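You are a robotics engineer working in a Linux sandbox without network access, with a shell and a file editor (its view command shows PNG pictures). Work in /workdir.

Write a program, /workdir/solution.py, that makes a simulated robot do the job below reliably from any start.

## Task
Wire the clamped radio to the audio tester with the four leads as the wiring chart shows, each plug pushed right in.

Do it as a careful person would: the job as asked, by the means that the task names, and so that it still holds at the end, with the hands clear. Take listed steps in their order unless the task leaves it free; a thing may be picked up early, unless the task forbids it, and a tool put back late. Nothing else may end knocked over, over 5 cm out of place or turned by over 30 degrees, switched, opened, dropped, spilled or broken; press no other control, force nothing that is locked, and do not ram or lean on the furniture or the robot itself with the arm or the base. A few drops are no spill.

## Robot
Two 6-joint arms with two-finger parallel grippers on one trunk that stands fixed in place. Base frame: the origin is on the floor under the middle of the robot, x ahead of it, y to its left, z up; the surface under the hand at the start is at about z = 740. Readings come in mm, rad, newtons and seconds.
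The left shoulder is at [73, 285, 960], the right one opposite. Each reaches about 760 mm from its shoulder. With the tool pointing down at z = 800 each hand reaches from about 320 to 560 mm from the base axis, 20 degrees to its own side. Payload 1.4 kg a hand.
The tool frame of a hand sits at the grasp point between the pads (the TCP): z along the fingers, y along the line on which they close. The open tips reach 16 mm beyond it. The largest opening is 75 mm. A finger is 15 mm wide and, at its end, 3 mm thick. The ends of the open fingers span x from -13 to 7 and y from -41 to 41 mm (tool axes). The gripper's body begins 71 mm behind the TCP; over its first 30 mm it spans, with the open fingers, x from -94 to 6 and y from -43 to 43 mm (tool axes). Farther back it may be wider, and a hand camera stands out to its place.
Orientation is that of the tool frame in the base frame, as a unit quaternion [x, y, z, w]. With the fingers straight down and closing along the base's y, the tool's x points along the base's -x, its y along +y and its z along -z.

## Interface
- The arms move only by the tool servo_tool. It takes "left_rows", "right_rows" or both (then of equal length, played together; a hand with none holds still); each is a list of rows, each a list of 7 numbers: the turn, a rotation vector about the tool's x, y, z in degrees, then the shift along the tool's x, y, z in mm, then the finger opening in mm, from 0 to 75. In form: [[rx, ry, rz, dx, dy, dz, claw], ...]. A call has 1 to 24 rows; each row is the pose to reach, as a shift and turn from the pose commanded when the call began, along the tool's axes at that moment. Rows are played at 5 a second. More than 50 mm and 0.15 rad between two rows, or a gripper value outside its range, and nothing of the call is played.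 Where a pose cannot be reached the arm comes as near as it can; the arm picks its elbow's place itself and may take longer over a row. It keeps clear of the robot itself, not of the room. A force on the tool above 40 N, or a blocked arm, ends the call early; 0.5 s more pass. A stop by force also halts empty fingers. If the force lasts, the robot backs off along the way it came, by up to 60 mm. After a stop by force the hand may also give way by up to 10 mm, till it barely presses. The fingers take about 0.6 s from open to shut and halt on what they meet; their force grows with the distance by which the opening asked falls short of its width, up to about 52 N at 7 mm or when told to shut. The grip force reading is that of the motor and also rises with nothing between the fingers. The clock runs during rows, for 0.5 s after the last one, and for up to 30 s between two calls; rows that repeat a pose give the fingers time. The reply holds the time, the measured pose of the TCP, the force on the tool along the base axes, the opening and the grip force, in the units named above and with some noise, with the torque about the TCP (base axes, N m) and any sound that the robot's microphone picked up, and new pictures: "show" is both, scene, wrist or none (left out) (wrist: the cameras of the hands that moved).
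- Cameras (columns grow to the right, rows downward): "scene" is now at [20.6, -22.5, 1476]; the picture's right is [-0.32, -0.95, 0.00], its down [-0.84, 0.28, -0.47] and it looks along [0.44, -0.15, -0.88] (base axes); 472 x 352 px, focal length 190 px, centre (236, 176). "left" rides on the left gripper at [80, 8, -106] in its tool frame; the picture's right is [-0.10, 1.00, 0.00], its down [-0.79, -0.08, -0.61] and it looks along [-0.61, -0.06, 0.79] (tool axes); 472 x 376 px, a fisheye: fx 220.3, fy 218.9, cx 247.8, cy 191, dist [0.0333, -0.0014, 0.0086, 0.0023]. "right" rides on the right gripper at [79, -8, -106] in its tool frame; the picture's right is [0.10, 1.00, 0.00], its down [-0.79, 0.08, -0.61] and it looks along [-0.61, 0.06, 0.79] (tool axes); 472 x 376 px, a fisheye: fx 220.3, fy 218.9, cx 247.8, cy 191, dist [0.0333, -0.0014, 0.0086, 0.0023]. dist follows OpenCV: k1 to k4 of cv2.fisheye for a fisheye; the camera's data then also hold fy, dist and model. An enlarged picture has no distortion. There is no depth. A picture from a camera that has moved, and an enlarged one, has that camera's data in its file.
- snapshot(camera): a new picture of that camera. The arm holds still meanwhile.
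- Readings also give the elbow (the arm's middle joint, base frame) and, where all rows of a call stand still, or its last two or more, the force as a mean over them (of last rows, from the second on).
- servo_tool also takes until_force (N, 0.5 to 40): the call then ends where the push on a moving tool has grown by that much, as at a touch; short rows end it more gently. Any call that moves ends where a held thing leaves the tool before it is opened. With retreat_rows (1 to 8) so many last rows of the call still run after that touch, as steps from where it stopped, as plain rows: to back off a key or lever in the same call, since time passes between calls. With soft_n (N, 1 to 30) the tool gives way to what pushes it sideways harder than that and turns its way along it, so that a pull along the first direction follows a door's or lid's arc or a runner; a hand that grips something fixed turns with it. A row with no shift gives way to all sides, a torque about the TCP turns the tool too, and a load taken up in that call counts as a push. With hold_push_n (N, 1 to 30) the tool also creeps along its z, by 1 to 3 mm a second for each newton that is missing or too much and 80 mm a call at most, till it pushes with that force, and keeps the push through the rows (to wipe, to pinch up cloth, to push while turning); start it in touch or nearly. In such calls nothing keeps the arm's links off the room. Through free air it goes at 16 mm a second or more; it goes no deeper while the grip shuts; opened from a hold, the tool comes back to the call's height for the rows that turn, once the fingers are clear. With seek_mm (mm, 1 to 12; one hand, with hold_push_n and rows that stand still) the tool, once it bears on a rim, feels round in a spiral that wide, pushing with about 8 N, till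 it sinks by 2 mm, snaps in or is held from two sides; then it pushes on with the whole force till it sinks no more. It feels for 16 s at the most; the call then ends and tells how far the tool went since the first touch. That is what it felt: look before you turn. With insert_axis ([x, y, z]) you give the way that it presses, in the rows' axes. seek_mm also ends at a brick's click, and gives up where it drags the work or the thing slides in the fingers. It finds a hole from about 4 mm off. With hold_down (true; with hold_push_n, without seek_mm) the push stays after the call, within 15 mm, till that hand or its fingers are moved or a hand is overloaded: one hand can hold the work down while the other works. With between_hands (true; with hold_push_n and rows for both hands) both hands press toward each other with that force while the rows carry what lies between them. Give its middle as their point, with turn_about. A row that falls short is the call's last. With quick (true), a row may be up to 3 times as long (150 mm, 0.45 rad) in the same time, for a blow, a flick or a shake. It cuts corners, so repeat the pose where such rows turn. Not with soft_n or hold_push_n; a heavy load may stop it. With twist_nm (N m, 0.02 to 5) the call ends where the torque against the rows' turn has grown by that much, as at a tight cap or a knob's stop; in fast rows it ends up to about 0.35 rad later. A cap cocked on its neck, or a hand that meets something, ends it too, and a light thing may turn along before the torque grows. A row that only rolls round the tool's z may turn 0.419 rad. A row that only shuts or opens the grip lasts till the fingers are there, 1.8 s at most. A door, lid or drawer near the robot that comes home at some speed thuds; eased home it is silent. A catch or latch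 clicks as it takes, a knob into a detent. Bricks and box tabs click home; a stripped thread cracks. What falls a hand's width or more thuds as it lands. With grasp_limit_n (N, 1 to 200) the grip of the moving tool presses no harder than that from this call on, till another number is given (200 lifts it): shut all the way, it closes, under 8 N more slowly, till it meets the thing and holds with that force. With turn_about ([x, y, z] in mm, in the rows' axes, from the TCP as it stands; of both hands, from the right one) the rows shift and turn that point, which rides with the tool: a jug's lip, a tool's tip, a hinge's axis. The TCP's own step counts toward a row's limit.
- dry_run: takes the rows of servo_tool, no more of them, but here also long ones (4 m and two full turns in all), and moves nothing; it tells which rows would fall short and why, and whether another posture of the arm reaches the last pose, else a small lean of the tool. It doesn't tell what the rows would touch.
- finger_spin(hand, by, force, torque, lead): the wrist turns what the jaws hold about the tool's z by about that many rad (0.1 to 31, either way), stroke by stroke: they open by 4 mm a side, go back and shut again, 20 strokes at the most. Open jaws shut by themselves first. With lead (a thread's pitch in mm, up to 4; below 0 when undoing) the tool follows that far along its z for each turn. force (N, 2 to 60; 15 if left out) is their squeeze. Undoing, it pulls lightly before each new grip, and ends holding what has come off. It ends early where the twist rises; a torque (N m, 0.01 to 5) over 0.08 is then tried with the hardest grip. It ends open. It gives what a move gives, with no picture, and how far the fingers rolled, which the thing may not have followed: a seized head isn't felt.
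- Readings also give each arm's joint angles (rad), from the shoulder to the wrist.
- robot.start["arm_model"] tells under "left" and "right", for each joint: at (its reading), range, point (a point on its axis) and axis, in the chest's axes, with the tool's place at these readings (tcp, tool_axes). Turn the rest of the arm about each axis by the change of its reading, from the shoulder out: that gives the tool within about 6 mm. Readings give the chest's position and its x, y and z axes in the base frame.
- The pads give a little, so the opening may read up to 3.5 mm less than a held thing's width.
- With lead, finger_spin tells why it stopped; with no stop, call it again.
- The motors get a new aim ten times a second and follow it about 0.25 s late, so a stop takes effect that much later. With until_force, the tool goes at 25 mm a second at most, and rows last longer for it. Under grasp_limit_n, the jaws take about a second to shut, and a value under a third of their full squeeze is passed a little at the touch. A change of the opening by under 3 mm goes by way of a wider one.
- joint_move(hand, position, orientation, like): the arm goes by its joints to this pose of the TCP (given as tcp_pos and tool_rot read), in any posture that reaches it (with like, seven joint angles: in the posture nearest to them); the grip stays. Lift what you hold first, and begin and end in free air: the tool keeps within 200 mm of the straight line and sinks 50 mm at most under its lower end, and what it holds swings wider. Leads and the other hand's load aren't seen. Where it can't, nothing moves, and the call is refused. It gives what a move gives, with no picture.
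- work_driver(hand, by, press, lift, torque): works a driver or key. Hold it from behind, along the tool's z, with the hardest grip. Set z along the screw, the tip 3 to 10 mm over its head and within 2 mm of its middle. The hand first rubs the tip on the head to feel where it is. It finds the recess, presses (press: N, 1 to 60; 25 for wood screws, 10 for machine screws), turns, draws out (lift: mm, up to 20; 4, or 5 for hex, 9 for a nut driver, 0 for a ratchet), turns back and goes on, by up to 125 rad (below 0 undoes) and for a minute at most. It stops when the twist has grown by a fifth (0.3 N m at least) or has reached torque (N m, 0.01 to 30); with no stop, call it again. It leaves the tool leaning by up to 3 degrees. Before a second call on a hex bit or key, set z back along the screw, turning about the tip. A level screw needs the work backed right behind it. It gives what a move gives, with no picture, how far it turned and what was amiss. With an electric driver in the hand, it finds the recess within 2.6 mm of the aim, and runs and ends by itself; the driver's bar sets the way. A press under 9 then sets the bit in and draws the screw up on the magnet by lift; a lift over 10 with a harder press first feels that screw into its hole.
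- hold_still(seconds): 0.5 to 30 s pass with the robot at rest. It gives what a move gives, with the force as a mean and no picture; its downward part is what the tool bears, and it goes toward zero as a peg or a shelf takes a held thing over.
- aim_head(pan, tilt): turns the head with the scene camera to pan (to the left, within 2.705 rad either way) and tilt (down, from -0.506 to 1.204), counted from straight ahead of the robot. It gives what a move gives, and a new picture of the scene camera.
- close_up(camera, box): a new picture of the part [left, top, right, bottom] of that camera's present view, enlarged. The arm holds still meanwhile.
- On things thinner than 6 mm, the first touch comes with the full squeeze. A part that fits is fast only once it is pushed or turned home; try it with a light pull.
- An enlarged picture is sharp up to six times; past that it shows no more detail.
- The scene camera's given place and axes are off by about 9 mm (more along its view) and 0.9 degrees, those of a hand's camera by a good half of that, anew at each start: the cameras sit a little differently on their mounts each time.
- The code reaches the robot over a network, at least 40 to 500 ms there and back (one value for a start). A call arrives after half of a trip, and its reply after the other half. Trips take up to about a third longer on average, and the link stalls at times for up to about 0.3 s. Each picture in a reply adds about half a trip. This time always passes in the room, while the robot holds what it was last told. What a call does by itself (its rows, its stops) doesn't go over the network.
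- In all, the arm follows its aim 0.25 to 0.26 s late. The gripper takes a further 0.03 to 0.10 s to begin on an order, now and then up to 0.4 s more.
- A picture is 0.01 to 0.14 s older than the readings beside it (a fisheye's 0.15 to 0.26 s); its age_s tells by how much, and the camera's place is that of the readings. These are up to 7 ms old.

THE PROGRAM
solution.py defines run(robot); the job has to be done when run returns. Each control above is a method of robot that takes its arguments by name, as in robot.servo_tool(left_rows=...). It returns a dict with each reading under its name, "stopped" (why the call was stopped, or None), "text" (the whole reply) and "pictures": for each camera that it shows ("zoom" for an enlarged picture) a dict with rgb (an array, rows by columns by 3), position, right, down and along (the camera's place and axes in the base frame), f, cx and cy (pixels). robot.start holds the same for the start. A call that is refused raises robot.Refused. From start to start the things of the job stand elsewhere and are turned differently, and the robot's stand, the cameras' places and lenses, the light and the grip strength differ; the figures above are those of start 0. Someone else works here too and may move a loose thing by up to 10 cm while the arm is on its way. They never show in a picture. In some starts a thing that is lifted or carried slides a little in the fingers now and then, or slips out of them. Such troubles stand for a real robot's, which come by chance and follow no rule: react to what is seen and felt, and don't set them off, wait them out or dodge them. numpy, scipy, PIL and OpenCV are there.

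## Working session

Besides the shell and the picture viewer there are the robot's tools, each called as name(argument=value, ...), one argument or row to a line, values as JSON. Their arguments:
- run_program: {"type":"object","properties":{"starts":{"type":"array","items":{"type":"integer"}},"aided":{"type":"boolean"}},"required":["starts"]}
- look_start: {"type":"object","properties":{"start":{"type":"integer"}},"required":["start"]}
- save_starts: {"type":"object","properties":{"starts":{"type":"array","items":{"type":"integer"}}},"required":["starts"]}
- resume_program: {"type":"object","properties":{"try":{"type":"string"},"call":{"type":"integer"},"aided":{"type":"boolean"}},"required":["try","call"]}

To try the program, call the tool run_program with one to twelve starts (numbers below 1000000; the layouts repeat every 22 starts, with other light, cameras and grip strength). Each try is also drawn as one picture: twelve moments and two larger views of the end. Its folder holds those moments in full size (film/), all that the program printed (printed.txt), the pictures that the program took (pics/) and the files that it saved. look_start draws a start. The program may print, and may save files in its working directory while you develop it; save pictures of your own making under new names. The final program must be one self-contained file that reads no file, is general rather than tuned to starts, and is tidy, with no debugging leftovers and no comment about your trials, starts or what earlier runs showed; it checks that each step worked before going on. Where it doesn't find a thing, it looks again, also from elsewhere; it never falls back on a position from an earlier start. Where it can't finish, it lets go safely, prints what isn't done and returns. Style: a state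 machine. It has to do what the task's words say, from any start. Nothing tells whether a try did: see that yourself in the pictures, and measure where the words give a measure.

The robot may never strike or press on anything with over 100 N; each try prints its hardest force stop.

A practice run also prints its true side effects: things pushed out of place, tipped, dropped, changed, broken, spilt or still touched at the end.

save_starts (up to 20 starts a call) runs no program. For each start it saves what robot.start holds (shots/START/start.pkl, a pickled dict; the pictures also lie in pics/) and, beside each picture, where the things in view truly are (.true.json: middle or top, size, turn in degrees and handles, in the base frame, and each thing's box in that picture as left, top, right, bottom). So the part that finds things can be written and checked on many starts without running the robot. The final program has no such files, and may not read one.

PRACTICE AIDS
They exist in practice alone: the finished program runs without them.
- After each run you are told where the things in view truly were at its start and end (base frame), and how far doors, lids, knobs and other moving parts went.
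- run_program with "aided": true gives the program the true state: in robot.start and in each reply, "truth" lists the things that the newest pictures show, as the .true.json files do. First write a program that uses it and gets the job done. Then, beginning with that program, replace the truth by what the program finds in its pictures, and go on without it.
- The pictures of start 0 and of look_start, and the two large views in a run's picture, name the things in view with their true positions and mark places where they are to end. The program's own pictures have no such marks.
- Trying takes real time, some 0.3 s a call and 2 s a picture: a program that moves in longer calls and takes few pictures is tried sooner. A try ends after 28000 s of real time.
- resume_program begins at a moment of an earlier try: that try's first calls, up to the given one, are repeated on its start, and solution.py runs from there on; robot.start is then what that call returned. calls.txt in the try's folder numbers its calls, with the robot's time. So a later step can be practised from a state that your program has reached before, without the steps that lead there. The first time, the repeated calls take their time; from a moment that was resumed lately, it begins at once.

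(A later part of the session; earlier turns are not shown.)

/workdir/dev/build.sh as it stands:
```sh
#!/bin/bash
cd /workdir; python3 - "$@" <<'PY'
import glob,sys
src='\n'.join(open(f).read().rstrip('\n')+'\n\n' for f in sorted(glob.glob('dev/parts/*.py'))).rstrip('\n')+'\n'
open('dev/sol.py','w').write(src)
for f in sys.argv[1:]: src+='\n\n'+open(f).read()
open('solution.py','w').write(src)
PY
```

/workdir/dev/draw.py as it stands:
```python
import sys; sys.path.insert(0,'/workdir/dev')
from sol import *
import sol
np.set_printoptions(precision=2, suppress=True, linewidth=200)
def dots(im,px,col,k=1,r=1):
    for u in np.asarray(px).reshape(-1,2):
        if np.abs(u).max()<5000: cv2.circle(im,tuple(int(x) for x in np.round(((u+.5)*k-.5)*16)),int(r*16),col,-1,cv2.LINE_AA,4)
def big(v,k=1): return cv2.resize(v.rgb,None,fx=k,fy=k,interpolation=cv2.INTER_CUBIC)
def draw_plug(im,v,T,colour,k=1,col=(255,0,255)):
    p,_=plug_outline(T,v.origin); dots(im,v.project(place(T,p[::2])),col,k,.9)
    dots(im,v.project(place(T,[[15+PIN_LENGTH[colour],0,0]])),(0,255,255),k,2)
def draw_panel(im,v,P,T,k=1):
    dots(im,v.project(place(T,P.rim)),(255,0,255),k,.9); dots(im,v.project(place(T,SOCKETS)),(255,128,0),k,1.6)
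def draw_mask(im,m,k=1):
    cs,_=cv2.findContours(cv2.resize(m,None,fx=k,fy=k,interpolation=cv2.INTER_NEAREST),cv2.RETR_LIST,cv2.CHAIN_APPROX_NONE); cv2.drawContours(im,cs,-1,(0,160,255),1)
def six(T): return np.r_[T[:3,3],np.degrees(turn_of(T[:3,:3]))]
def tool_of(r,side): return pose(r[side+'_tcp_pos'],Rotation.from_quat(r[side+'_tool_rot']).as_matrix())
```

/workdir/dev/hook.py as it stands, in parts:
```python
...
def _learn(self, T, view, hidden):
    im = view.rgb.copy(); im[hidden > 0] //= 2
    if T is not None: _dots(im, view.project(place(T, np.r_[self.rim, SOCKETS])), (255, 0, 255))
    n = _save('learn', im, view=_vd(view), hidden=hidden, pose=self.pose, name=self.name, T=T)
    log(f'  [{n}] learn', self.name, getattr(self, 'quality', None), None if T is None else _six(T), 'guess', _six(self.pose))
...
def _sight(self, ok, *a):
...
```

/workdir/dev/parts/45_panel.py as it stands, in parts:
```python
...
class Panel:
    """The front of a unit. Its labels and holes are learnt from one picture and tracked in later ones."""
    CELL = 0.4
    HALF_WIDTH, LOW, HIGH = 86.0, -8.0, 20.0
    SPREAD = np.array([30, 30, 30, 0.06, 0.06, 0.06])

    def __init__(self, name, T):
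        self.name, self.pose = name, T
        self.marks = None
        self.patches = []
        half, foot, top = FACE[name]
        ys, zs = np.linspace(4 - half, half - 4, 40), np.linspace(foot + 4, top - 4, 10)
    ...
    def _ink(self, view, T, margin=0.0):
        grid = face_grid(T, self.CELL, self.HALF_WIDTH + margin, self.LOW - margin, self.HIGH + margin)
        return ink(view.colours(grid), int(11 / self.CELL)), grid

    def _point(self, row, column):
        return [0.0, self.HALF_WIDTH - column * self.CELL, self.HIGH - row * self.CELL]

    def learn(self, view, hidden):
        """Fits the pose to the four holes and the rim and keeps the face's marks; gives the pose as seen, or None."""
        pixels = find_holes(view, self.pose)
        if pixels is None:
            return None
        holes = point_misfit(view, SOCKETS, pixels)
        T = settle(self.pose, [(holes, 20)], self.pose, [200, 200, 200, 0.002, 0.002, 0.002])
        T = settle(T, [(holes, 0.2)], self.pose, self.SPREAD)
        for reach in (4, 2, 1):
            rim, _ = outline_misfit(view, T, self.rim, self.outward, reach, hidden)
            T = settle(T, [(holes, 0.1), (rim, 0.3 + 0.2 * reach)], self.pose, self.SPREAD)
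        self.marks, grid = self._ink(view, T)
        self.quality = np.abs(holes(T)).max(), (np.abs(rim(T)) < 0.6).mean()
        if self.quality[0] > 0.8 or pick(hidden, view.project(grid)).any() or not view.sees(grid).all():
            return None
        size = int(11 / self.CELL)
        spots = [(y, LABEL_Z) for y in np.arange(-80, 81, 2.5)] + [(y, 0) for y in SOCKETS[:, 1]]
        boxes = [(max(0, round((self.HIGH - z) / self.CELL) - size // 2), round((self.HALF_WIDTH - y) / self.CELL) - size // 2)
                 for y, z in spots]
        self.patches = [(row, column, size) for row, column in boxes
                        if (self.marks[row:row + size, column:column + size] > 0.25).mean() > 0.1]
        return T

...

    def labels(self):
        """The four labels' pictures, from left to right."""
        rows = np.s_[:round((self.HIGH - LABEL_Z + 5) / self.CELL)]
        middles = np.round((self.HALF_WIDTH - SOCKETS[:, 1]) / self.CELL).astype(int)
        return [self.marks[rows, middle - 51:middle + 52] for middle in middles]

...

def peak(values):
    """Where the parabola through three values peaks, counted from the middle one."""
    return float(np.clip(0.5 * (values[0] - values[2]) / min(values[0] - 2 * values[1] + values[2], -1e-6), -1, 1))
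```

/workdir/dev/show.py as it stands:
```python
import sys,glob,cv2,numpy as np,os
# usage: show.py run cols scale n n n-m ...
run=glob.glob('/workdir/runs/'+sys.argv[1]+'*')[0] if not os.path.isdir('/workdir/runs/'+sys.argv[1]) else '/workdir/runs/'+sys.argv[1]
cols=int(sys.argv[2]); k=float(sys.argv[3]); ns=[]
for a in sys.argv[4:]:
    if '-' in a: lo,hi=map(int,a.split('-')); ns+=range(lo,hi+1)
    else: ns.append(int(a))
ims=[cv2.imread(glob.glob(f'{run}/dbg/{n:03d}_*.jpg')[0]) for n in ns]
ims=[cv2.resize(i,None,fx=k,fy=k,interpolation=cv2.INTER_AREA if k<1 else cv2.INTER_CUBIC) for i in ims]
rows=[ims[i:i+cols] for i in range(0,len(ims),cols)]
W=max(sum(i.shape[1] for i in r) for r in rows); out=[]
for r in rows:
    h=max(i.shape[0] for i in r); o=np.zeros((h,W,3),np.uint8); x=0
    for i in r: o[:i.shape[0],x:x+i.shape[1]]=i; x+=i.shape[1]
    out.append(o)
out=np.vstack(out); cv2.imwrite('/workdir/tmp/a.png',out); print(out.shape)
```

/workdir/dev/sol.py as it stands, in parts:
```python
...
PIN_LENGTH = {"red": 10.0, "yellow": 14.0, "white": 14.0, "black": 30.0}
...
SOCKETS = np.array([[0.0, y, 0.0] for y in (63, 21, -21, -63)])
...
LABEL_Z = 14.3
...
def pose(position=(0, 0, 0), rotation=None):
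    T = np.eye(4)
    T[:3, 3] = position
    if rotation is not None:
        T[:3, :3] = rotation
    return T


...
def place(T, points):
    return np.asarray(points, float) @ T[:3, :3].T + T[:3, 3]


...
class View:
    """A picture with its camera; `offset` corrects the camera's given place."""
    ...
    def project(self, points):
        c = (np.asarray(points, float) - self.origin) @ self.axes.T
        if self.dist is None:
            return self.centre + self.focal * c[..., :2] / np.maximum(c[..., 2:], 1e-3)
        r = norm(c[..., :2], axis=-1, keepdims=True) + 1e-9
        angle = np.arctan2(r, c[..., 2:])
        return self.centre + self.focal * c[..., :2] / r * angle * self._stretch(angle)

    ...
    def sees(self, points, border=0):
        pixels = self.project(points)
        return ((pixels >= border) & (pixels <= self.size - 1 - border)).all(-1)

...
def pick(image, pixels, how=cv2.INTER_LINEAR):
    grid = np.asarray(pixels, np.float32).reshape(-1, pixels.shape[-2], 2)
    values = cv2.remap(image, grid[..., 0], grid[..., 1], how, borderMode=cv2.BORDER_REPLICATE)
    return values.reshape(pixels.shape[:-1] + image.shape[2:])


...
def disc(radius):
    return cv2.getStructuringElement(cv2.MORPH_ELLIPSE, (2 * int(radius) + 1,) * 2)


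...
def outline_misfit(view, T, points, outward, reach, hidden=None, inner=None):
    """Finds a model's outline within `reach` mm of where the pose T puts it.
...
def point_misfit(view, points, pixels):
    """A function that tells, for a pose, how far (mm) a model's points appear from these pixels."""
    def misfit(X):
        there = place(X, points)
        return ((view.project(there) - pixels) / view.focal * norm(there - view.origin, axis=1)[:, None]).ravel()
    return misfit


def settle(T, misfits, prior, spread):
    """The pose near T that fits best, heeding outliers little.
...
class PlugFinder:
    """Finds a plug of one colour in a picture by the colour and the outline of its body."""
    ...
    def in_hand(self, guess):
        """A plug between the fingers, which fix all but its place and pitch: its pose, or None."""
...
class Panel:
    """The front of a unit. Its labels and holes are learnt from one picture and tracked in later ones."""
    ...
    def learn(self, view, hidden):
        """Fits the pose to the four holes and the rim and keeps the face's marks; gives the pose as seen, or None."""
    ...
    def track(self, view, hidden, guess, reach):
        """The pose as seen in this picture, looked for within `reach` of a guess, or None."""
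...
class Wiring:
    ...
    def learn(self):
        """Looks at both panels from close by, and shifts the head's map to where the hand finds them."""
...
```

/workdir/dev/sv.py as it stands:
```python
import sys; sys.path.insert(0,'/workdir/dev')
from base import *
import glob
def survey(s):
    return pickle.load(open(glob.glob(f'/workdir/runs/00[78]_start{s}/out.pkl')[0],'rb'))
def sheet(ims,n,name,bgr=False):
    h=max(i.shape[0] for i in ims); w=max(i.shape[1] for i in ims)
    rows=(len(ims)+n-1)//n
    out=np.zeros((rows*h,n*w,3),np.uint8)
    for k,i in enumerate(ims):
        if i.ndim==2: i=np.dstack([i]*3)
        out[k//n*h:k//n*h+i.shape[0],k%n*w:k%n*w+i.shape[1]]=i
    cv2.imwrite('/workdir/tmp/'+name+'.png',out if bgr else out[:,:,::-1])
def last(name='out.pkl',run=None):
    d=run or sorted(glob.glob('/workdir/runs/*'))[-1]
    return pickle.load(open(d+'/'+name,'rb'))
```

View /workdir/tmp/a.png

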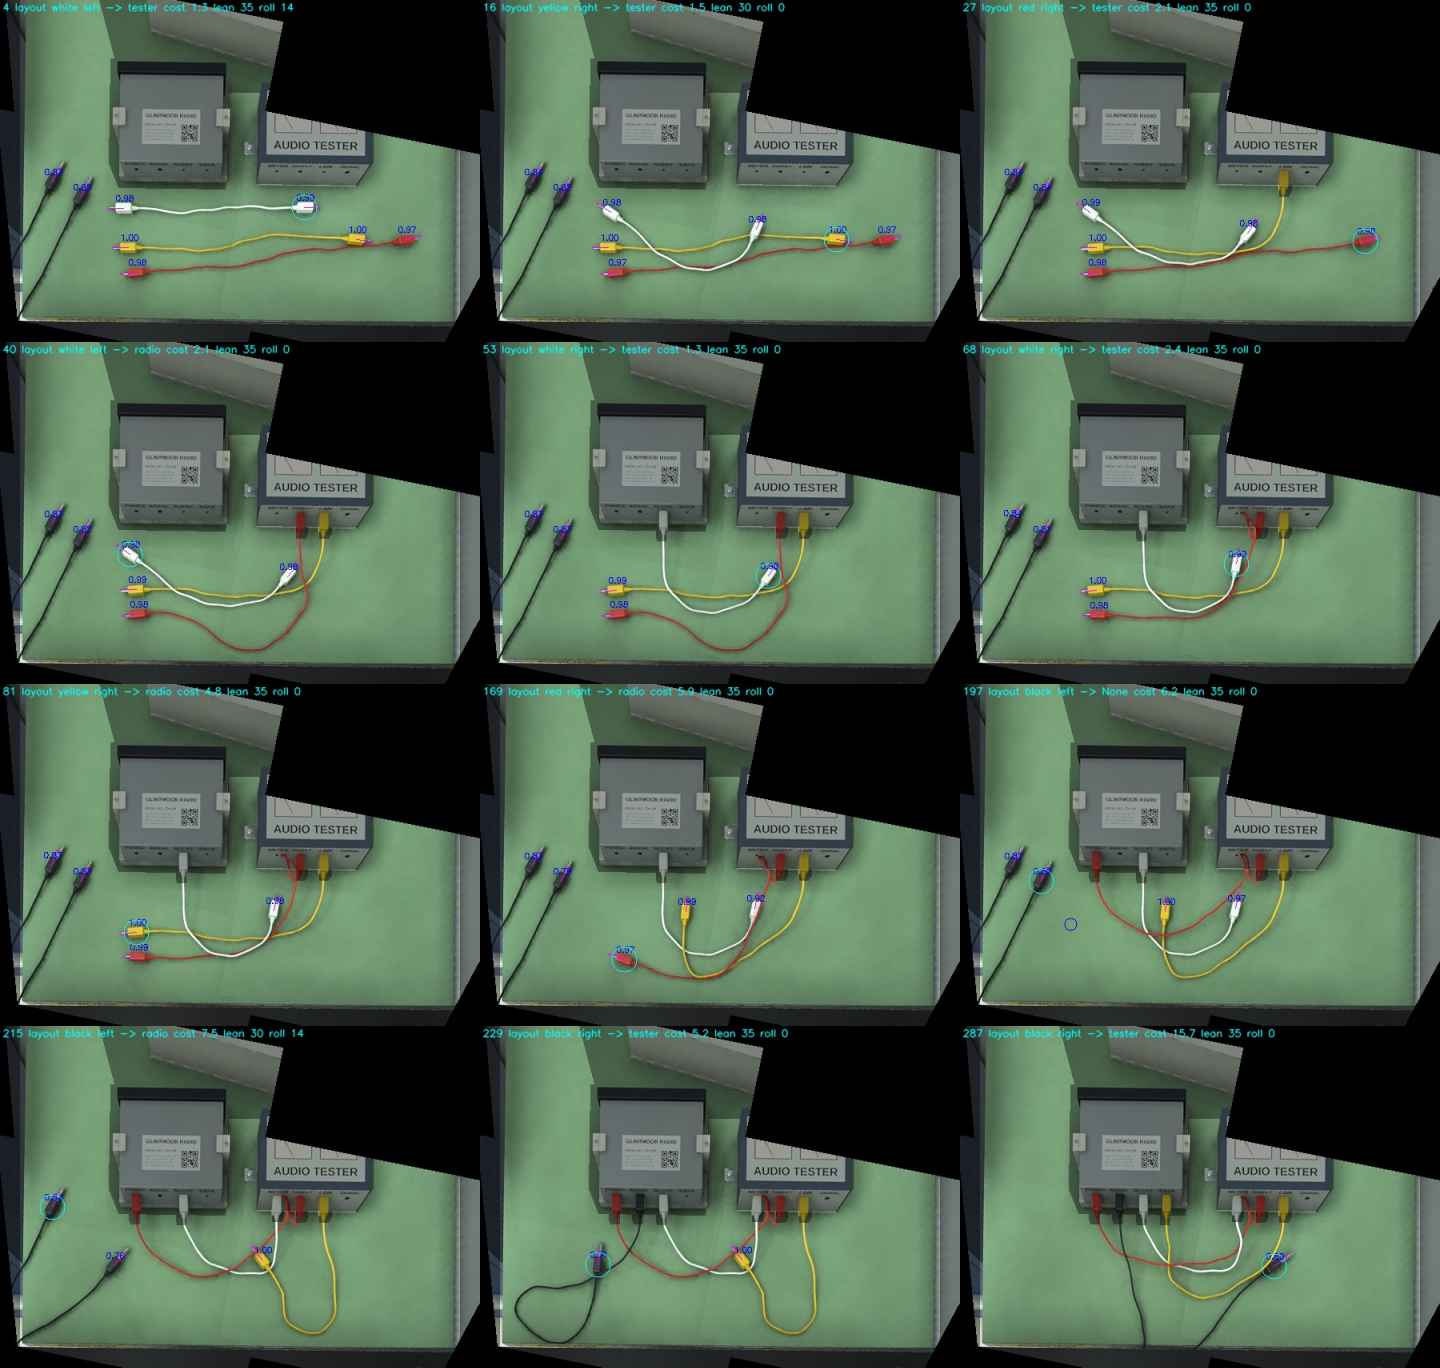

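```bash
cd /workdir && python3 dev/show.py 017_start1 4 0.75 88 89 95 96 168 231 234 247 252 253 258 260 268 269 288 222
```

```text
(1416, 1416, 3)
```

View /workdir/tmp/a.png

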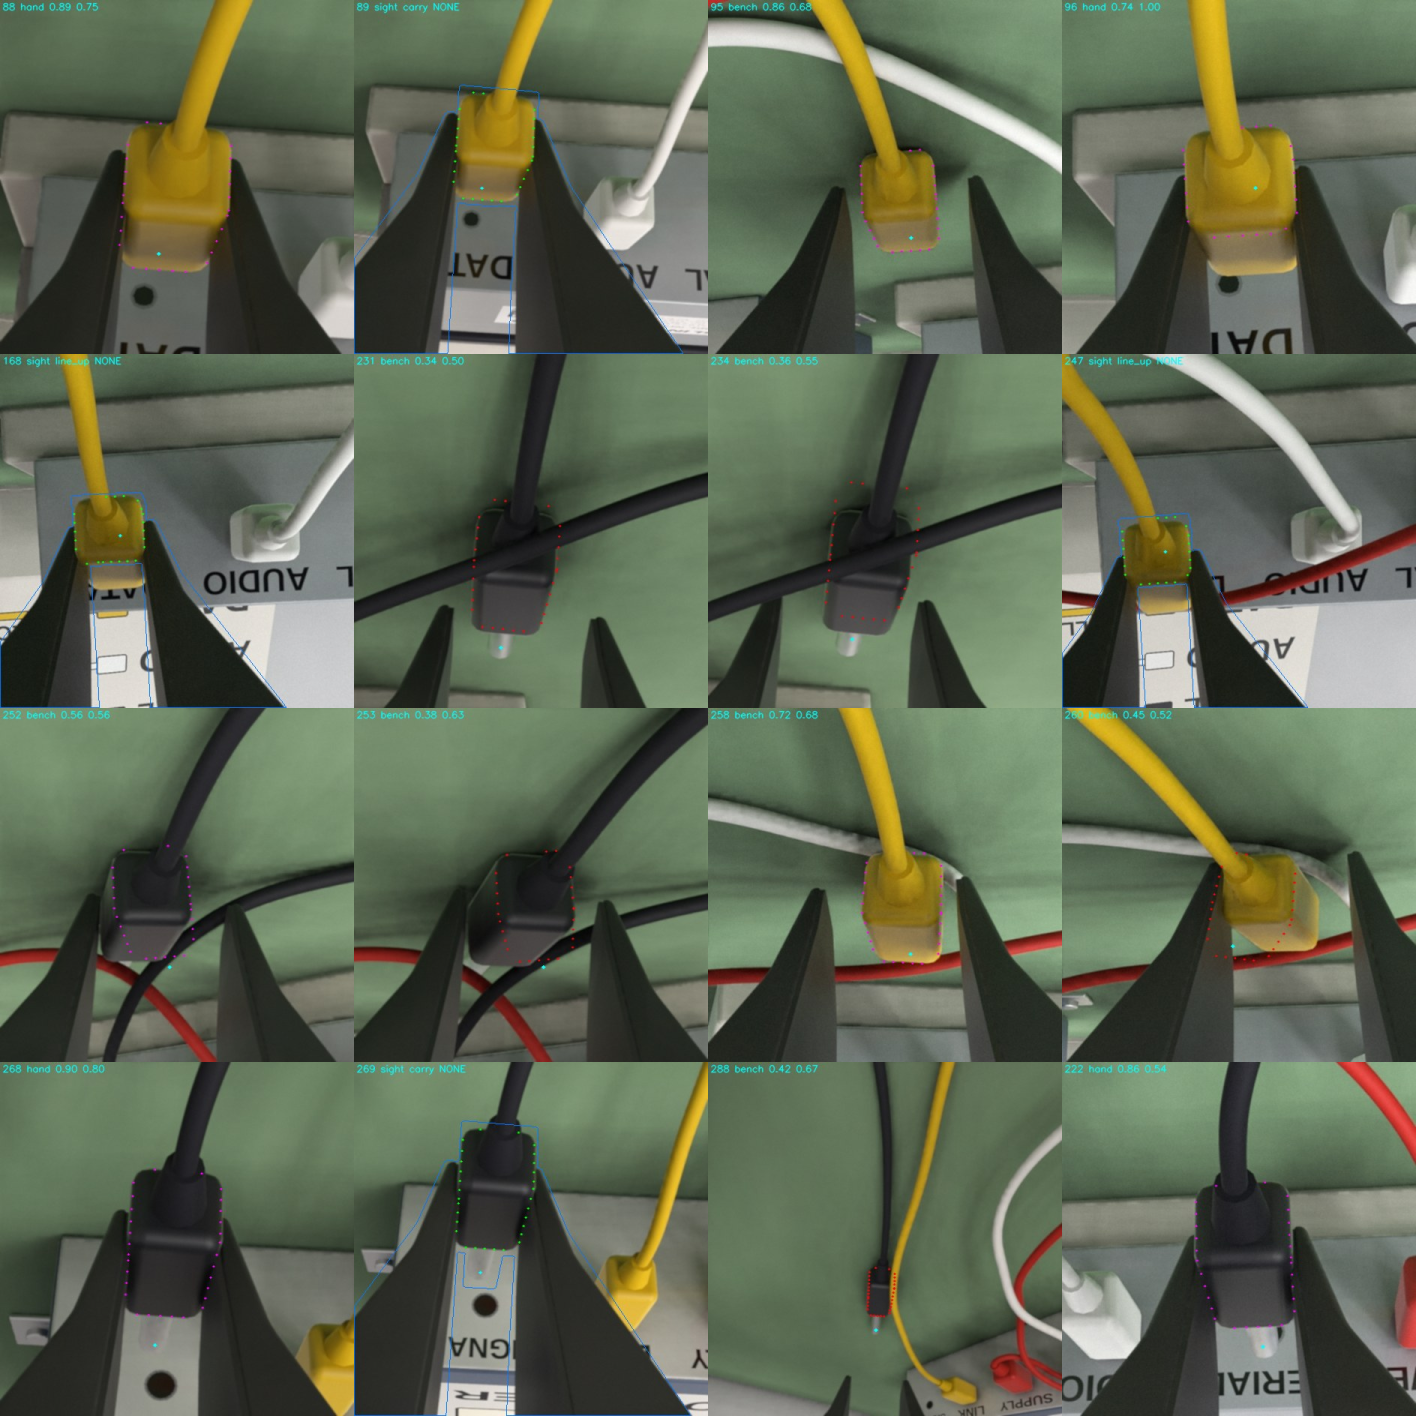

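```bash
cd /workdir && sed -n 1,5p runs/017_start1/calls.txt | cut -c1-300; sed -n 400,404p runs/017_start1/calls.txt | cut -c1-400; ls runs/017_start1; du -sh runs/017_start1; df -h /workdir | tail -1
```

```text
1 5.5 s servo_tool
2 6.4 s servo_tool
3 11.9 s servo_tool
4 13.9 s servo_tool
5 15.2 s aim_head
400 619.3 s close_up
401 621.1 s servo_tool
402 621.3 s close_up
403 623.1 s servo_tool
404 623.3 s close_up
calls.txt
dbg
film
film.png
log.txt
pics
printed.txt
solution.py
326M	runs/017_start1
/dev/vda        252G  2.2G   79G   3% /
```

```bash
cd /workdir && for d in runs/008_* runs/011_*; do echo $d $(stat -c '%y' $d/solution.py | cut -c12-19) $(ls -t $d/pics/* | tail -1 | xargs stat -c '%y' | cut -c12-19) $(ls -t $d/pics/* | head -1 | xargs stat -c '%y' | cut -c12-19) $(stat -c '%y' $d/out.pkl | cut -c12-19) $(stat -c '%y' $d/film.png | cut -c12-19) $(wc -l < $d/calls.txt) $(tail -1 $d/calls.txt); done; python3 - <<'E'
import glob,os,re,numpy as np
fs=sorted(glob.glob('/workdir/runs/017_start1/dbg/*.jpg'))
log=open('/workdir/runs/017_start1/log.txt').read().split('\n')
T={}
for l in log:
    m=re.match(r'\s*([\d.]+)\s+\[(\d+)\] (\w+)',l)
    if m: T[int(m[2])]=(float(m[1]),m[3])
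prev=None
for f in fs[:60]:
    n=int(os.path.basename(f)[:3]); t=os.path.getmtime(f)
    if prev and n in T: print(n,T[n][1],'real %.1f sim %.1f'%(t-prev[0],T[n][0]-prev[1]),end=' | ')
    if n in T: prev=(t,T[n][0])
E
```

```text
runs/008_start11 18:12:40 00:00:00 00:00:00 18:12:56 00:00:00 9 9 6.8 s close_up
runs/008_start12 18:11:42 00:00:00 00:00:00 18:11:52 00:00:00 9 9 5.5 s close_up
runs/008_start13 18:12:37 00:00:00 00:00:00 18:12:53 00:00:00 9 9 6.1 s close_up
runs/008_start14 18:12:05 00:00:00 00:00:00 18:12:21 00:00:00 9 9 6.4 s close_up
runs/008_start15 18:12:11 00:00:00 00:00:00 18:12:28 00:00:00 9 9 6.9 s close_up
runs/008_start16 18:12:03 00:00:00 00:00:00 18:12:19 00:00:00 9 9 6.8 s close_up
runs/008_start17 18:12:44 00:00:00 00:00:00 18:13:01 00:00:00 9 9 6.9 s close_up
runs/008_start18 18:12:06 00:00:00 00:00:00 18:12:22 00:00:00 9 9 6.0 s close_up
runs/008_start19 18:11:43 00:00:00 00:00:00 18:11:57 00:00:00 9 9 9.8 s close_up
runs/008_start20 18:11:43 00:00:00 00:00:00 18:11:54 00:00:00 9 9 6.8 s close_up
runs/008_start21 18:11:42 00:00:00 00:00:00 18:11:54 00:00:00 9 9 8.1 s close_up
runs/011_start1 18:22:39 00:00:00 00:00:00 18:25:12 00:00:00 76 76 94.8 s servo_tool
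runs/011_start8 18:22:39 00:00:00 00:00:00 18:25:18 00:00:00 75 75 101.7 s servo_tool
runs/011_start9 18:22:39 00:00:00 00:00:00 18:25:19 00:00:00 77 77 103.4 s servo_tool
2 learn real 3.2 sim 2.5 | 3 learn real 3.3 sim 3.0 | 4 JOB real 18.4 sim 9.2 | 5 offset real 13.8 sim 17.9 | 6 bench real 10.3 sim 10.0 | 7 bench real 3.1 sim 2.2 | 8 bench real 2.3 sim 1.3 | 9 bench real 2.3 sim 1.3 | 10 bench real 2.2 sim 1.4 | 11 bench real 2.6 sim 1.3 | 12 hand real 23.2 sim 8.4 | 13 sight real 1.6 sim 0.0 | 14 miss real 3.3 sim 1.8 | 15 sight real 4.5 sim 2.1 | 16 JOB real 34.2 sim 21.7 | 17 bench real 18.7 sim 20.0 | 18 bench real 4.0 sim 2.2 | 19 bench real 4.0 sim 1.4 | 20 hand real 34.2 sim 8.4 | 21 miss real 2.0 sim 0.0 | 22 miss real 7.0 sim 2.3 | 23 miss real 8.4 sim 1.8 | 24 miss real 8.3 sim 2.1 | 25 miss real 8.6 sim 2.6 | 26 miss real 15.9 sim 4.2 | 27 JOB real 28.2 sim 10.9 | 28 bench real 22.9 sim 16.9 | 29 bench real 2.6 sim 2.2 | 30 bench real 2.3 sim 1.6 | 31 bench real 2.0 sim 1.4 | 32 hand real 16.5 sim 8.2 | 33 miss real 1.5 sim 0.0 | 34 miss real 4.7 sim 2.5 | 35 miss real 4.3 sim 1.6 | 36 miss real 4.7 sim 2.0 | 37 miss real 4.9 sim 2.7 | 38 miss real 7.6 sim 4.2 | 39 miss real 8.5 sim 5.7 | 40 JOB real 20.1 sim 13.0 | 41 bench real 32.8 sim 19.2 | 42 bench real 3.7 sim 2.2 | 43 bench real 4.4 sim 1.6 | 44 bench real 3.7 sim 1.4 | 45 hand real 31.5 sim 7.1 | 46 miss real 2.2 sim 0.0 | 47 miss real 9.1 sim 2.7 | 48 miss real 8.1 sim 1.8 | 49 miss real 10.9 sim 2.5 | 50 miss real 17.0 sim 4.3 | 51 miss real 11.1 sim 4.4 | 52 miss real 8.3 sim 5.7 | 53 JOB real 20.6 sim 14.4 | 54 bench real 16.7 sim 18.2 | 55 bench real 4.7 sim 2.0 | 56 bench real 7.9 sim 1.8 | 57 hand real 40.0 sim 6.6 | 58 miss real 3.9 sim 0.0 | 59 miss real 14.0 sim 2.4 | 60 miss real 11.9 sim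 1.8 | 
```

```bash
cd /workdir && cat > dev/t_track.py <<'E'
import sys; sys.path.insert(0,'/workdir/dev')
from draw import *
import pickle,glob,os,time
def mkview(d):
    v=View.__new__(View); v.__dict__.update(d); v.image=cv2.GaussianBlur(v.rgb.astype(np.float32),(0,0),0.7); return v
def panels(run):
    P={}
    for f in sorted(glob.glob(f'{run}/dbg/*_learn.pkl')):
        d=pickle.load(open(f,'rb')); p=Panel(d['name'],d['pose'])
        if p.learn(mkview(d['view']),d['hidden']) is not None: P[d['name']]=p
    return P
if __name__=='__main__':
    run=glob.glob('/workdir/runs/'+sys.argv[1]+'*')[0]; P=panels(run); ns=[int(a) for a in sys.argv[2:]]; ims=[]; D=[]
    for f in sorted(glob.glob(f'{run}/dbg/*_sight.pkl')):
        n=int(os.path.basename(f)[:3])
        if ns and n not in ns: continue
        d=pickle.load(open(f,'rb')); v=mkview(d['view']); p=P[d['name']]; p.quality=None
        T=p.track(v,d['hidden'],d['guess'],d['reach']); tip=place(d['tool']@d['grip'],[15+PIN_LENGTH[d['colour']],0,0])
        dd=None if T is None or d['T'] is None else np.r_[place(inv(T),tip)-place(inv(d['T']),tip),six(inv(d['T'])@T)[3:]]
        if dd is not None: D.append(dd)
        if ns or T is None or d['T'] is None or np.abs(dd).max()>0.8: print(n,d['name'],d['colour'],'OK' if T is not None else 'NONE',p.quality and [round(float(x),2) for x in p.quality],dd if dd is not None else T is not None and six(inv(d['guess'])@T))
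        if ns:
            im=v.rgb.copy(); draw_mask(im,d['hidden'])
            dots(im,v.project(place(d['guess'],p.rim)),(0,255,0),1,.7)
            if T is not None: draw_panel(im,v,p,T)
            if hasattr(p,'used') and T is not None: dots(im,v.project(place(T,p.used)),(255,255,0),1,1.5)
            ims.append(im)
    if D: print(len(D),'mean',np.mean(D,0),'std',np.std(D,0))
    if ims:
        from sv import sheet; sheet(ims,3,'a')
E
python3 dev/t_track.py 017 13 15 66 89 90 168 247 269 271
```

```text
13 tester white NONE None False
15 tester white NONE [7.0, 7.0, 18.0, 18.0] False
66 tester white NONE [11.0, 11.0, 30.0, 32.0] False
89 radio yellow NONE None False
90 radio yellow NONE None False
168 radio yellow NONE [11.0, 11.0, 31.0, 31.0] False
247 radio yellow NONE None False
269 tester black NONE None False
271 tester black NONE None False
```

View /workdir/tmp/a.png

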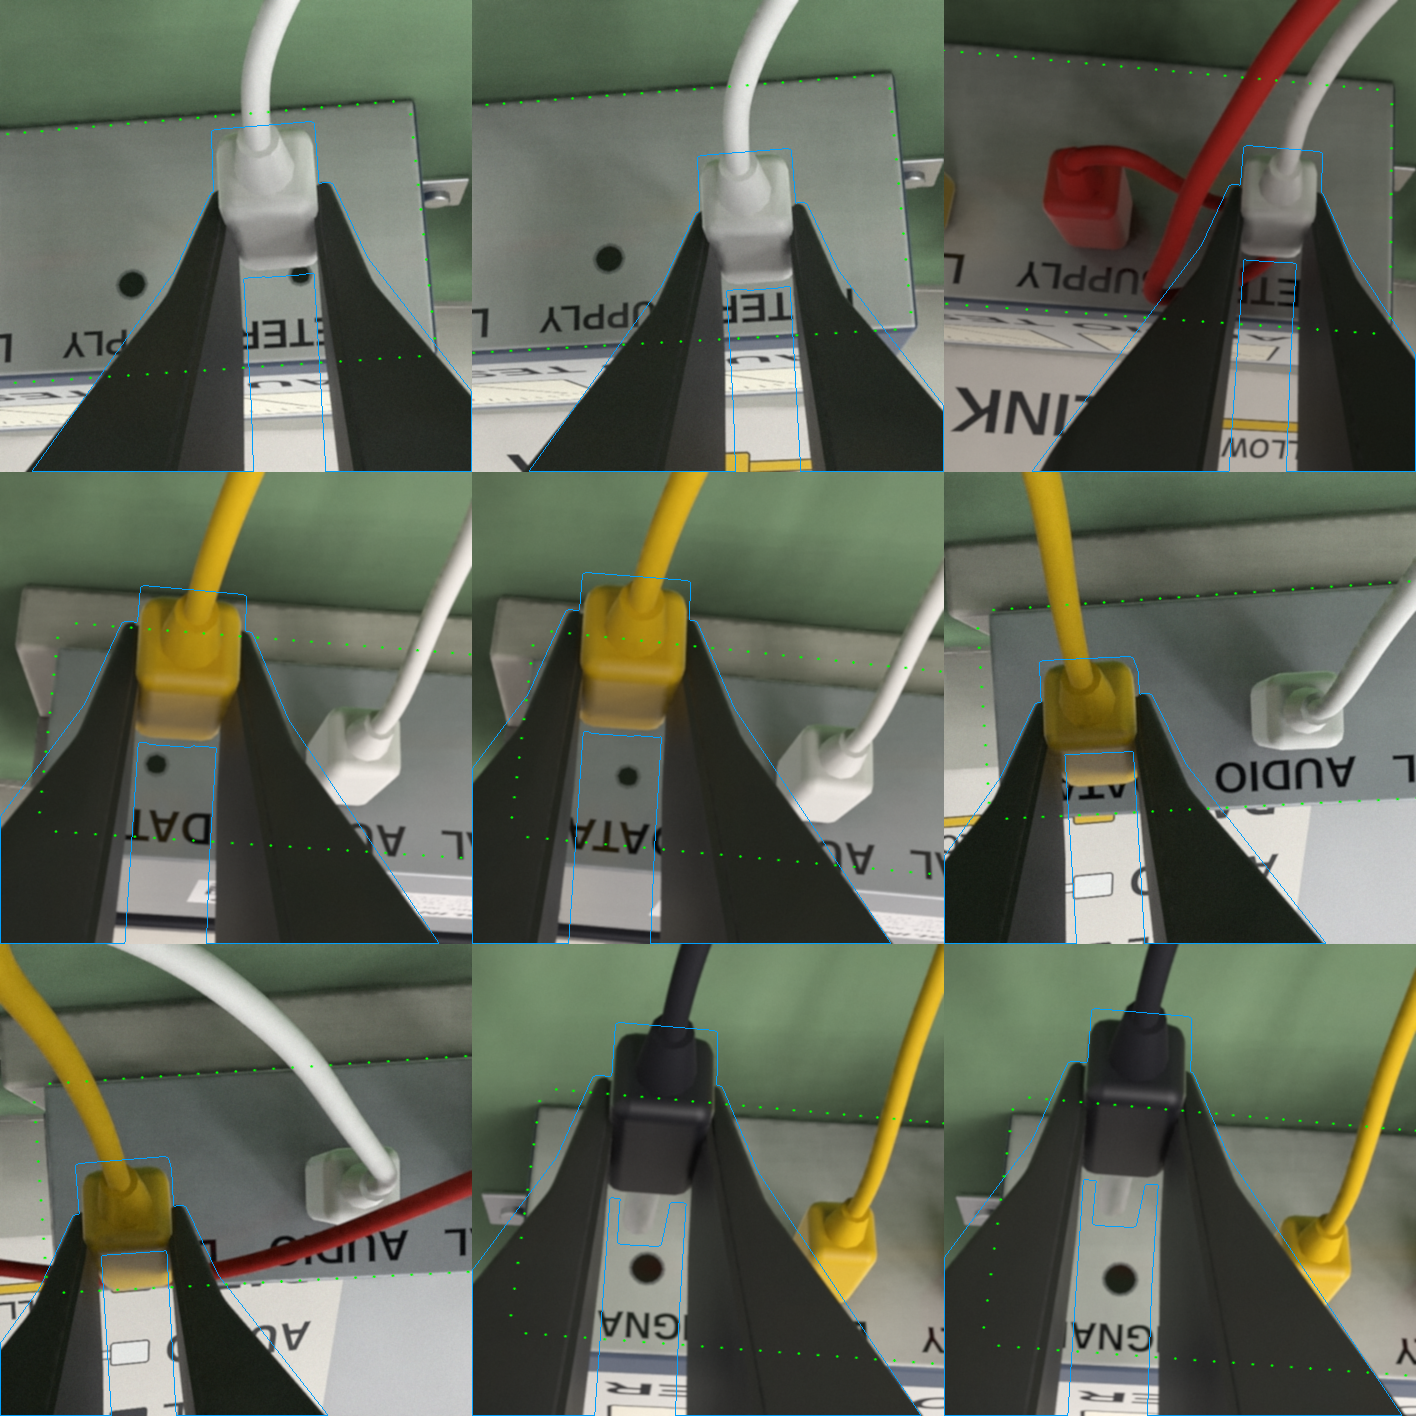

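```bash
cd /workdir && python3 - <<'E'
p='dev/parts/45_panel.py'; s=open(p).read()
a=s.index('        size = int(11 / self.CELL)\n'); b=s.index('    def labels(self)')
s=s[:a]+'''        spots = [(y, LABEL_Z) for y in np.arange(-80, 81, 3.0)] + [(y, 0) for y in SOCKETS[:, 1]]
        boxes = [(round((self.HIGH - z) / self.CELL), round((self.HALF_WIDTH - y) / self.CELL)) for y, z in spots]
        self.patches = [box for box in boxes if (self._patch(self.marks, *box) > 0.25).mean() > 0.1]
        return T

    def _patch(self, marks, row, column, margin=0):
        return marks[row - self.PATCH:row + self.PATCH + 2 * margin + 1, column - self.PATCH:column + self.PATCH + 2 * margin + 1]

    def _likeness(self, view, T, hidden, reach):
        """For each patch, how well its visible part matches at each shift up to `reach`."""
        cells = round(reach / self.CELL)
        marks, grid = self._ink(view, T, cells * self.CELL)
        clear = ((pick(hidden, view.project(grid)) == 0) & view.sees(grid)).astype(np.float32)
        return [correlation(self._patch(marks, *box, cells), self._patch(clear, *box, cells), self._patch(self.marks, *box))
                for box in self.patches], cells

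    def track(self, view, hidden, guess, reach):
        """The pose as seen in this picture, looked for within `reach` of a guess, or None."""
        maps, cells = self._likeness(view, guess, hidden, reach)
        votes = sum(cv2.dilate(np.maximum(match - 0.6, 0) ** 2, disc(reach / 4)) for match in maps)
        row, column = np.unravel_index(cv2.GaussianBlur(votes, (0, 0), 2).argmax(), votes.shape)
        T = guess @ pose([0, (cells - column) * self.CELL, (cells - row) * self.CELL])
        spread = np.repeat([0.5, 0.002], 3) * reach
        for near in (min(6, reach / 2), 2.8, 1.6):
            maps, cells = self._likeness(view, T, hidden, near)
            points, seen = [], []
            for (row, column), match in zip(self.patches, maps):
                down, right = np.unravel_index(match.argmax(), match.shape)
                around = match[max(down - 1, 0):down + 2, max(right - 1, 0):right + 2]
                if match.max() > 0.75 and around.shape == (3, 3) and around.all():
                    points.append(self._point(row, column))
                    seen.append(self._point(row + down - cells + peak(around[:, 1]), column + right - cells + peak(around[1])))
            if len(points) < 4:
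                return None
            marks = point_misfit(view, np.array(points), view.project(place(T, seen)))
            T = settle(T, [(marks, 0.15 * near)], guess, spread)
            rim, _ = outline_misfit(view, T, self.rim, self.outward, 0.6 * near, hidden)
            T = settle(T, [(marks, 0.15 * near), (rim, 0.3 * near)], guess, spread)
        agree = (norm(marks(T).reshape(-1, 2), axis=1) < 0.6).sum()
        edge = (np.abs(rim(T)) < 0.6).sum()
        self.quality = agree, len(points), edge, len(rim(T))
        self.used = np.array(points)
        return T if agree >= max(4, 0.6 * len(points)) and agree + edge / 3 >= 11 else None

'''+s[b:]
s=s.replace("    CELL = 0.4\n","    CELL, PATCH = 0.4, 12\n")
s=s.replace('''def peak(values):''','''def correlation(picture, clear, patch):
    """How well a patch matches the clear part of a picture at each shift; 0 where too little of it is clear."""
    def sums(a, b):
        return cv2.matchTemplate(a, b, cv2.TM_CCORR)

    ones, shown = np.ones_like(patch), picture * clear
    count = np.maximum(sums(clear, ones), 1)
    mine, its = sums(shown, ones), sums(clear, patch)
    scatter = (sums(shown ** 2, ones) - mine ** 2 / count) * (sums(clear, patch ** 2) - its ** 2 / count)
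    enough = (count > 0.6 * patch.size) & (its > 0.6 * patch.sum())
    return enough * (sums(shown, patch) - mine * its / count) / np.sqrt(np.maximum(scatter, 1e-2))


def peak(values):''')
open(p,'w').write(s)
E
bash dev/build.sh dev/hook.py; time python3 dev/t_track.py 017; python3 dev/t_track.py 017 13 15 66 89 90 168 247 269 271
```

```text
13 tester white OK [12.0, 12.0, 32.0, 32.0] [ 1.81  0.4  -1.83  0.85  0.39 -0.14]
15 tester white OK [14.0, 14.0, 35.0, 35.0] [-0.06  0.87 -0.15  0.03  0.12 -0.11]
66 tester white OK [15.0, 15.0, 27.0, 27.0] [-1.13  0.   -1.18  0.03  0.33  0.  ]
67 tester white OK [15.0, 15.0, 29.0, 29.0] [-0.92 -0.18 -1.16 -0.03  0.28  0.03]
79 tester white OK [11.0, 11.0, 31.0, 31.0] [-0.45  0.16 -1.03  0.18  0.51  0.22]
80 tester white OK [12.0, 12.0, 25.0, 25.0] [-0.54  0.28 -0.9   0.19  0.49  0.24]
89 radio yellow OK [11.0, 11.0, 14.0, 15.0] [ 2.97 -0.47  3.7   0.08 -0.19  1.76]
90 radio yellow OK [11.0, 11.0, 11.0, 11.0] [ 3.3  -0.34  4.55  0.09 -0.18  1.3 ]
91 radio yellow OK [10.0, 10.0, 18.0, 18.0] [ 2.85 -0.82  3.34  0.08  0.1   2.14]
168 radio yellow OK [13.0, 13.0, 30.0, 31.0] [ 1.41  2.34  0.12  0.03 -0.07  0.25]
176 radio red OK [18.0, 18.0, 18.0, 19.0] [-0.24  0.13  1.06  0.05 -1.58  0.18]
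178 radio red OK [19.0, 19.0, 21.0, 24.0] [ 0.23  0.01 -0.04 -0.07  0.97 -0.07]
180 radio red OK [20.0, 20.0, 26.0, 28.0] [-0.05 -0.01  0.02 -0.05  0.84 -0.24]
185 radio red OK [16.0, 16.0, 24.0, 24.0] [ 0.43 -0.08 -0.43  0.02  1.38 -0.19]
191 radio red OK [17.0, 17.0, 17.0, 20.0] [ 2.18 -0.19 -0.36  0.17 -0.07  1.1 ]
192 radio red OK [17.0, 17.0, 31.0, 32.0] [ 1.57 -0.26 -0.47  0.3  -0.77  0.73]
224 radio black OK [12.0, 12.0, 33.0, 33.0] [-0.35  0.2  -0.19  0.17  0.99  0.76]
247 radio yellow OK [5.0, 5.0, 33.0, 34.0] [ 0.75  2.03 -0.02 -0.05 -0.   -0.29]
269 tester black OK [8.0, 8.0, 14.0, 14.0] [ 0.22  0.37  1.55 -0.97 -1.88  2.05]
270 tester black OK [8.0, 8.0, 13.0, 13.0] [ 0.82  0.58  1.87 -0.96 -1.84  2.09]
271 tester black OK [8.0, 8.0, 12.0, 12.0] [ 0.09  0.38  1.6  -1.01 -1.91  1.95]
142 mean [ 0.04  0.   -0.    0.01  0.02  0.04] std [0.26 0.06 0.13 0.05 0.31 0.17]
13 tester white OK [12.0, 12.0, 32.0, 32.0] [ 1.81  0.4  -1.83  0.85  0.39 -0.14]
15 tester white OK [14.0, 14.0, 35.0, 35.0] [-0.06  0.87 -0.15  0.03  0.12 -0.11]
66 tester white OK [15.0, 15.0, 27.0, 27.0] [-1.13  0.   -1.18  0.03  0.33  0.  ]
89 radio yellow OK [11.0, 11.0, 14.0, 15.0] [ 2.97 -0.47  3.7   0.08 -0.19  1.76]
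90 radio yellow OK [11.0, 11.0, 11.0, 11.0] [ 3.3  -0.34  4.55  0.09 -0.18  1.3 ]
168 radio yellow OK [13.0, 13.0, 30.0, 31.0] [ 1.41  2.34  0.12  0.03 -0.07  0.25]
247 radio yellow OK [5.0, 5.0, 33.0, 34.0] [ 0.75  2.03 -0.02 -0.05 -0.   -0.29]
269 tester black OK [8.0, 8.0, 14.0, 14.0] [ 0.22  0.37  1.55 -0.97 -1.88  2.05]
271 tester black OK [8.0, 8.0, 12.0, 12.0] [ 0.09  0.38  1.6  -1.01 -1.91  1.95]
real	0m41.119s
user	0m41.108s
sys	0m0.132s
```

```bash
cd /workdir && cat > dev/t_hand.py <<'E'
import sys; sys.path.insert(0,'/workdir/dev')
from t_track import *
from sv import sheet
def crop(v,T,colour,k=2,S=230,extra=()):
    im=big(v,k)
    for X,col in extra: draw_plug(im,v,X,colour,k,col)
    if T is not None: draw_plug(im,v,T,colour,k)
    c=(v.project((T if T is not None else extra[0][0])[:3,3])*k).astype(int); P=np.pad(im,((S*2,S*2),(S*2,S*2),(0,0)))
    return P[c[1]+2*S-S:c[1]+2*S+S,c[0]+2*S-S*3//4:c[0]+2*S+S*3//4].copy()
if __name__=='__main__':
    ims=[]; want=sys.argv[2:]
    for run in sorted(glob.glob('/workdir/runs/'+sys.argv[1]+'*')):
      for f in sorted(glob.glob(f'{run}/dbg/*_hand.pkl')):
        n=int(os.path.basename(f)[:3]); tag=run.split('start')[1]+':'+str(n)
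        if want and str(n) not in want and tag not in want: continue
        d=pickle.load(open(f,'rb')); v=mkview(d['view']); F=PlugFinder(v,d['colour']); T=F.in_hand(d['guess'])
        print(tag,d['colour'],np.round(F.quality,2),None if T is None else six(inv(d['guess'])@T),'was',None if d['T'] is None else six(inv(d['guess'])@d['T'])[[0,2,4]])
        im=crop(v,T,d['colour'],1.6,190,[(d['guess'],(0,255,0))] if T is None else []); cv2.putText(im,tag,(3,15),0,.5,(0,255,255),1); ims.append(im)
    sheet(ims[:20],5,'a')
E
python3 dev/t_hand.py 017 12 20 32 45 57 72 88 96 175 207 222 239 268 280 184
```

```text
1:12 white [0.79 0.77] [ 0.7   -0.097 -0.876  0.095  1.732 -0.309] was [ 0.7   -0.876  1.732]
1:20 yellow [0.73 0.89] [ 2.903  0.249 -1.382  0.041  0.147  0.348] was [ 2.903 -1.382  0.147]
1:32 red [0.77 0.81] [ 2.872  0.149 -1.189 -0.227 -0.537 -0.115] was [ 2.872 -1.189 -0.537]
1:45 white [0.84 0.8 ] [-1.102 -0.34   1.162  0.081  2.905 -0.572] was [-1.102  1.162  2.905]
1:57 white [0.78 0.82] [ 0.141  0.061  0.396 -0.34   0.472  0.329] was [0.141 0.396 0.472]
1:72 white [0.83 0.84] [ 0.828 -0.11   1.15  -0.381  3.202  0.634] was [0.828 1.15  3.202]
1:88 yellow [0.89 0.75] [ 1.298 -0.08  -0.08  -0.139 -0.488 -0.158] was [ 1.298 -0.08  -0.488]
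1:96 yellow [0.74 1.  ] [ 0.293 -0.377 -3.346  0.582 17.486  0.156] was [ 0.293 -3.346 17.486]
1:175 red [0.81 0.8 ] [-0.969  0.095  1.036 -0.51   1.511 -0.185] was [-0.969  1.036  1.511]
1:184 red [0.79 0.8 ] [ 0.093 -0.109 -0.399 -0.367 -0.588 -0.31 ] was [ 0.093 -0.399 -0.588]
1:207 white [0.7  0.87] [ 2.097  0.299 -1.045  0.551  0.945  0.111] was [ 2.097 -1.045  0.945]
1:222 black [0.86 0.54] [-0.427 -0.263  2.584  0.507 -0.348 -1.007] was [-0.427  2.584 -0.348]
1:239 yellow [0.76 0.98] [ 1.994 -0.526 -4.606  0.332 14.79   0.096] was [ 1.994 -4.606 14.79 ]
1:268 black [0.9 0.8] [ 0.629  0.595  0.732  0.146 -1.206  0.649] was [ 0.629  0.732 -1.206]
1:280 yellow [0.81 0.7 ] [-0.725 -0.42   0.494  0.082  0.476 -0.446] was [-0.725  0.494  0.476]
```

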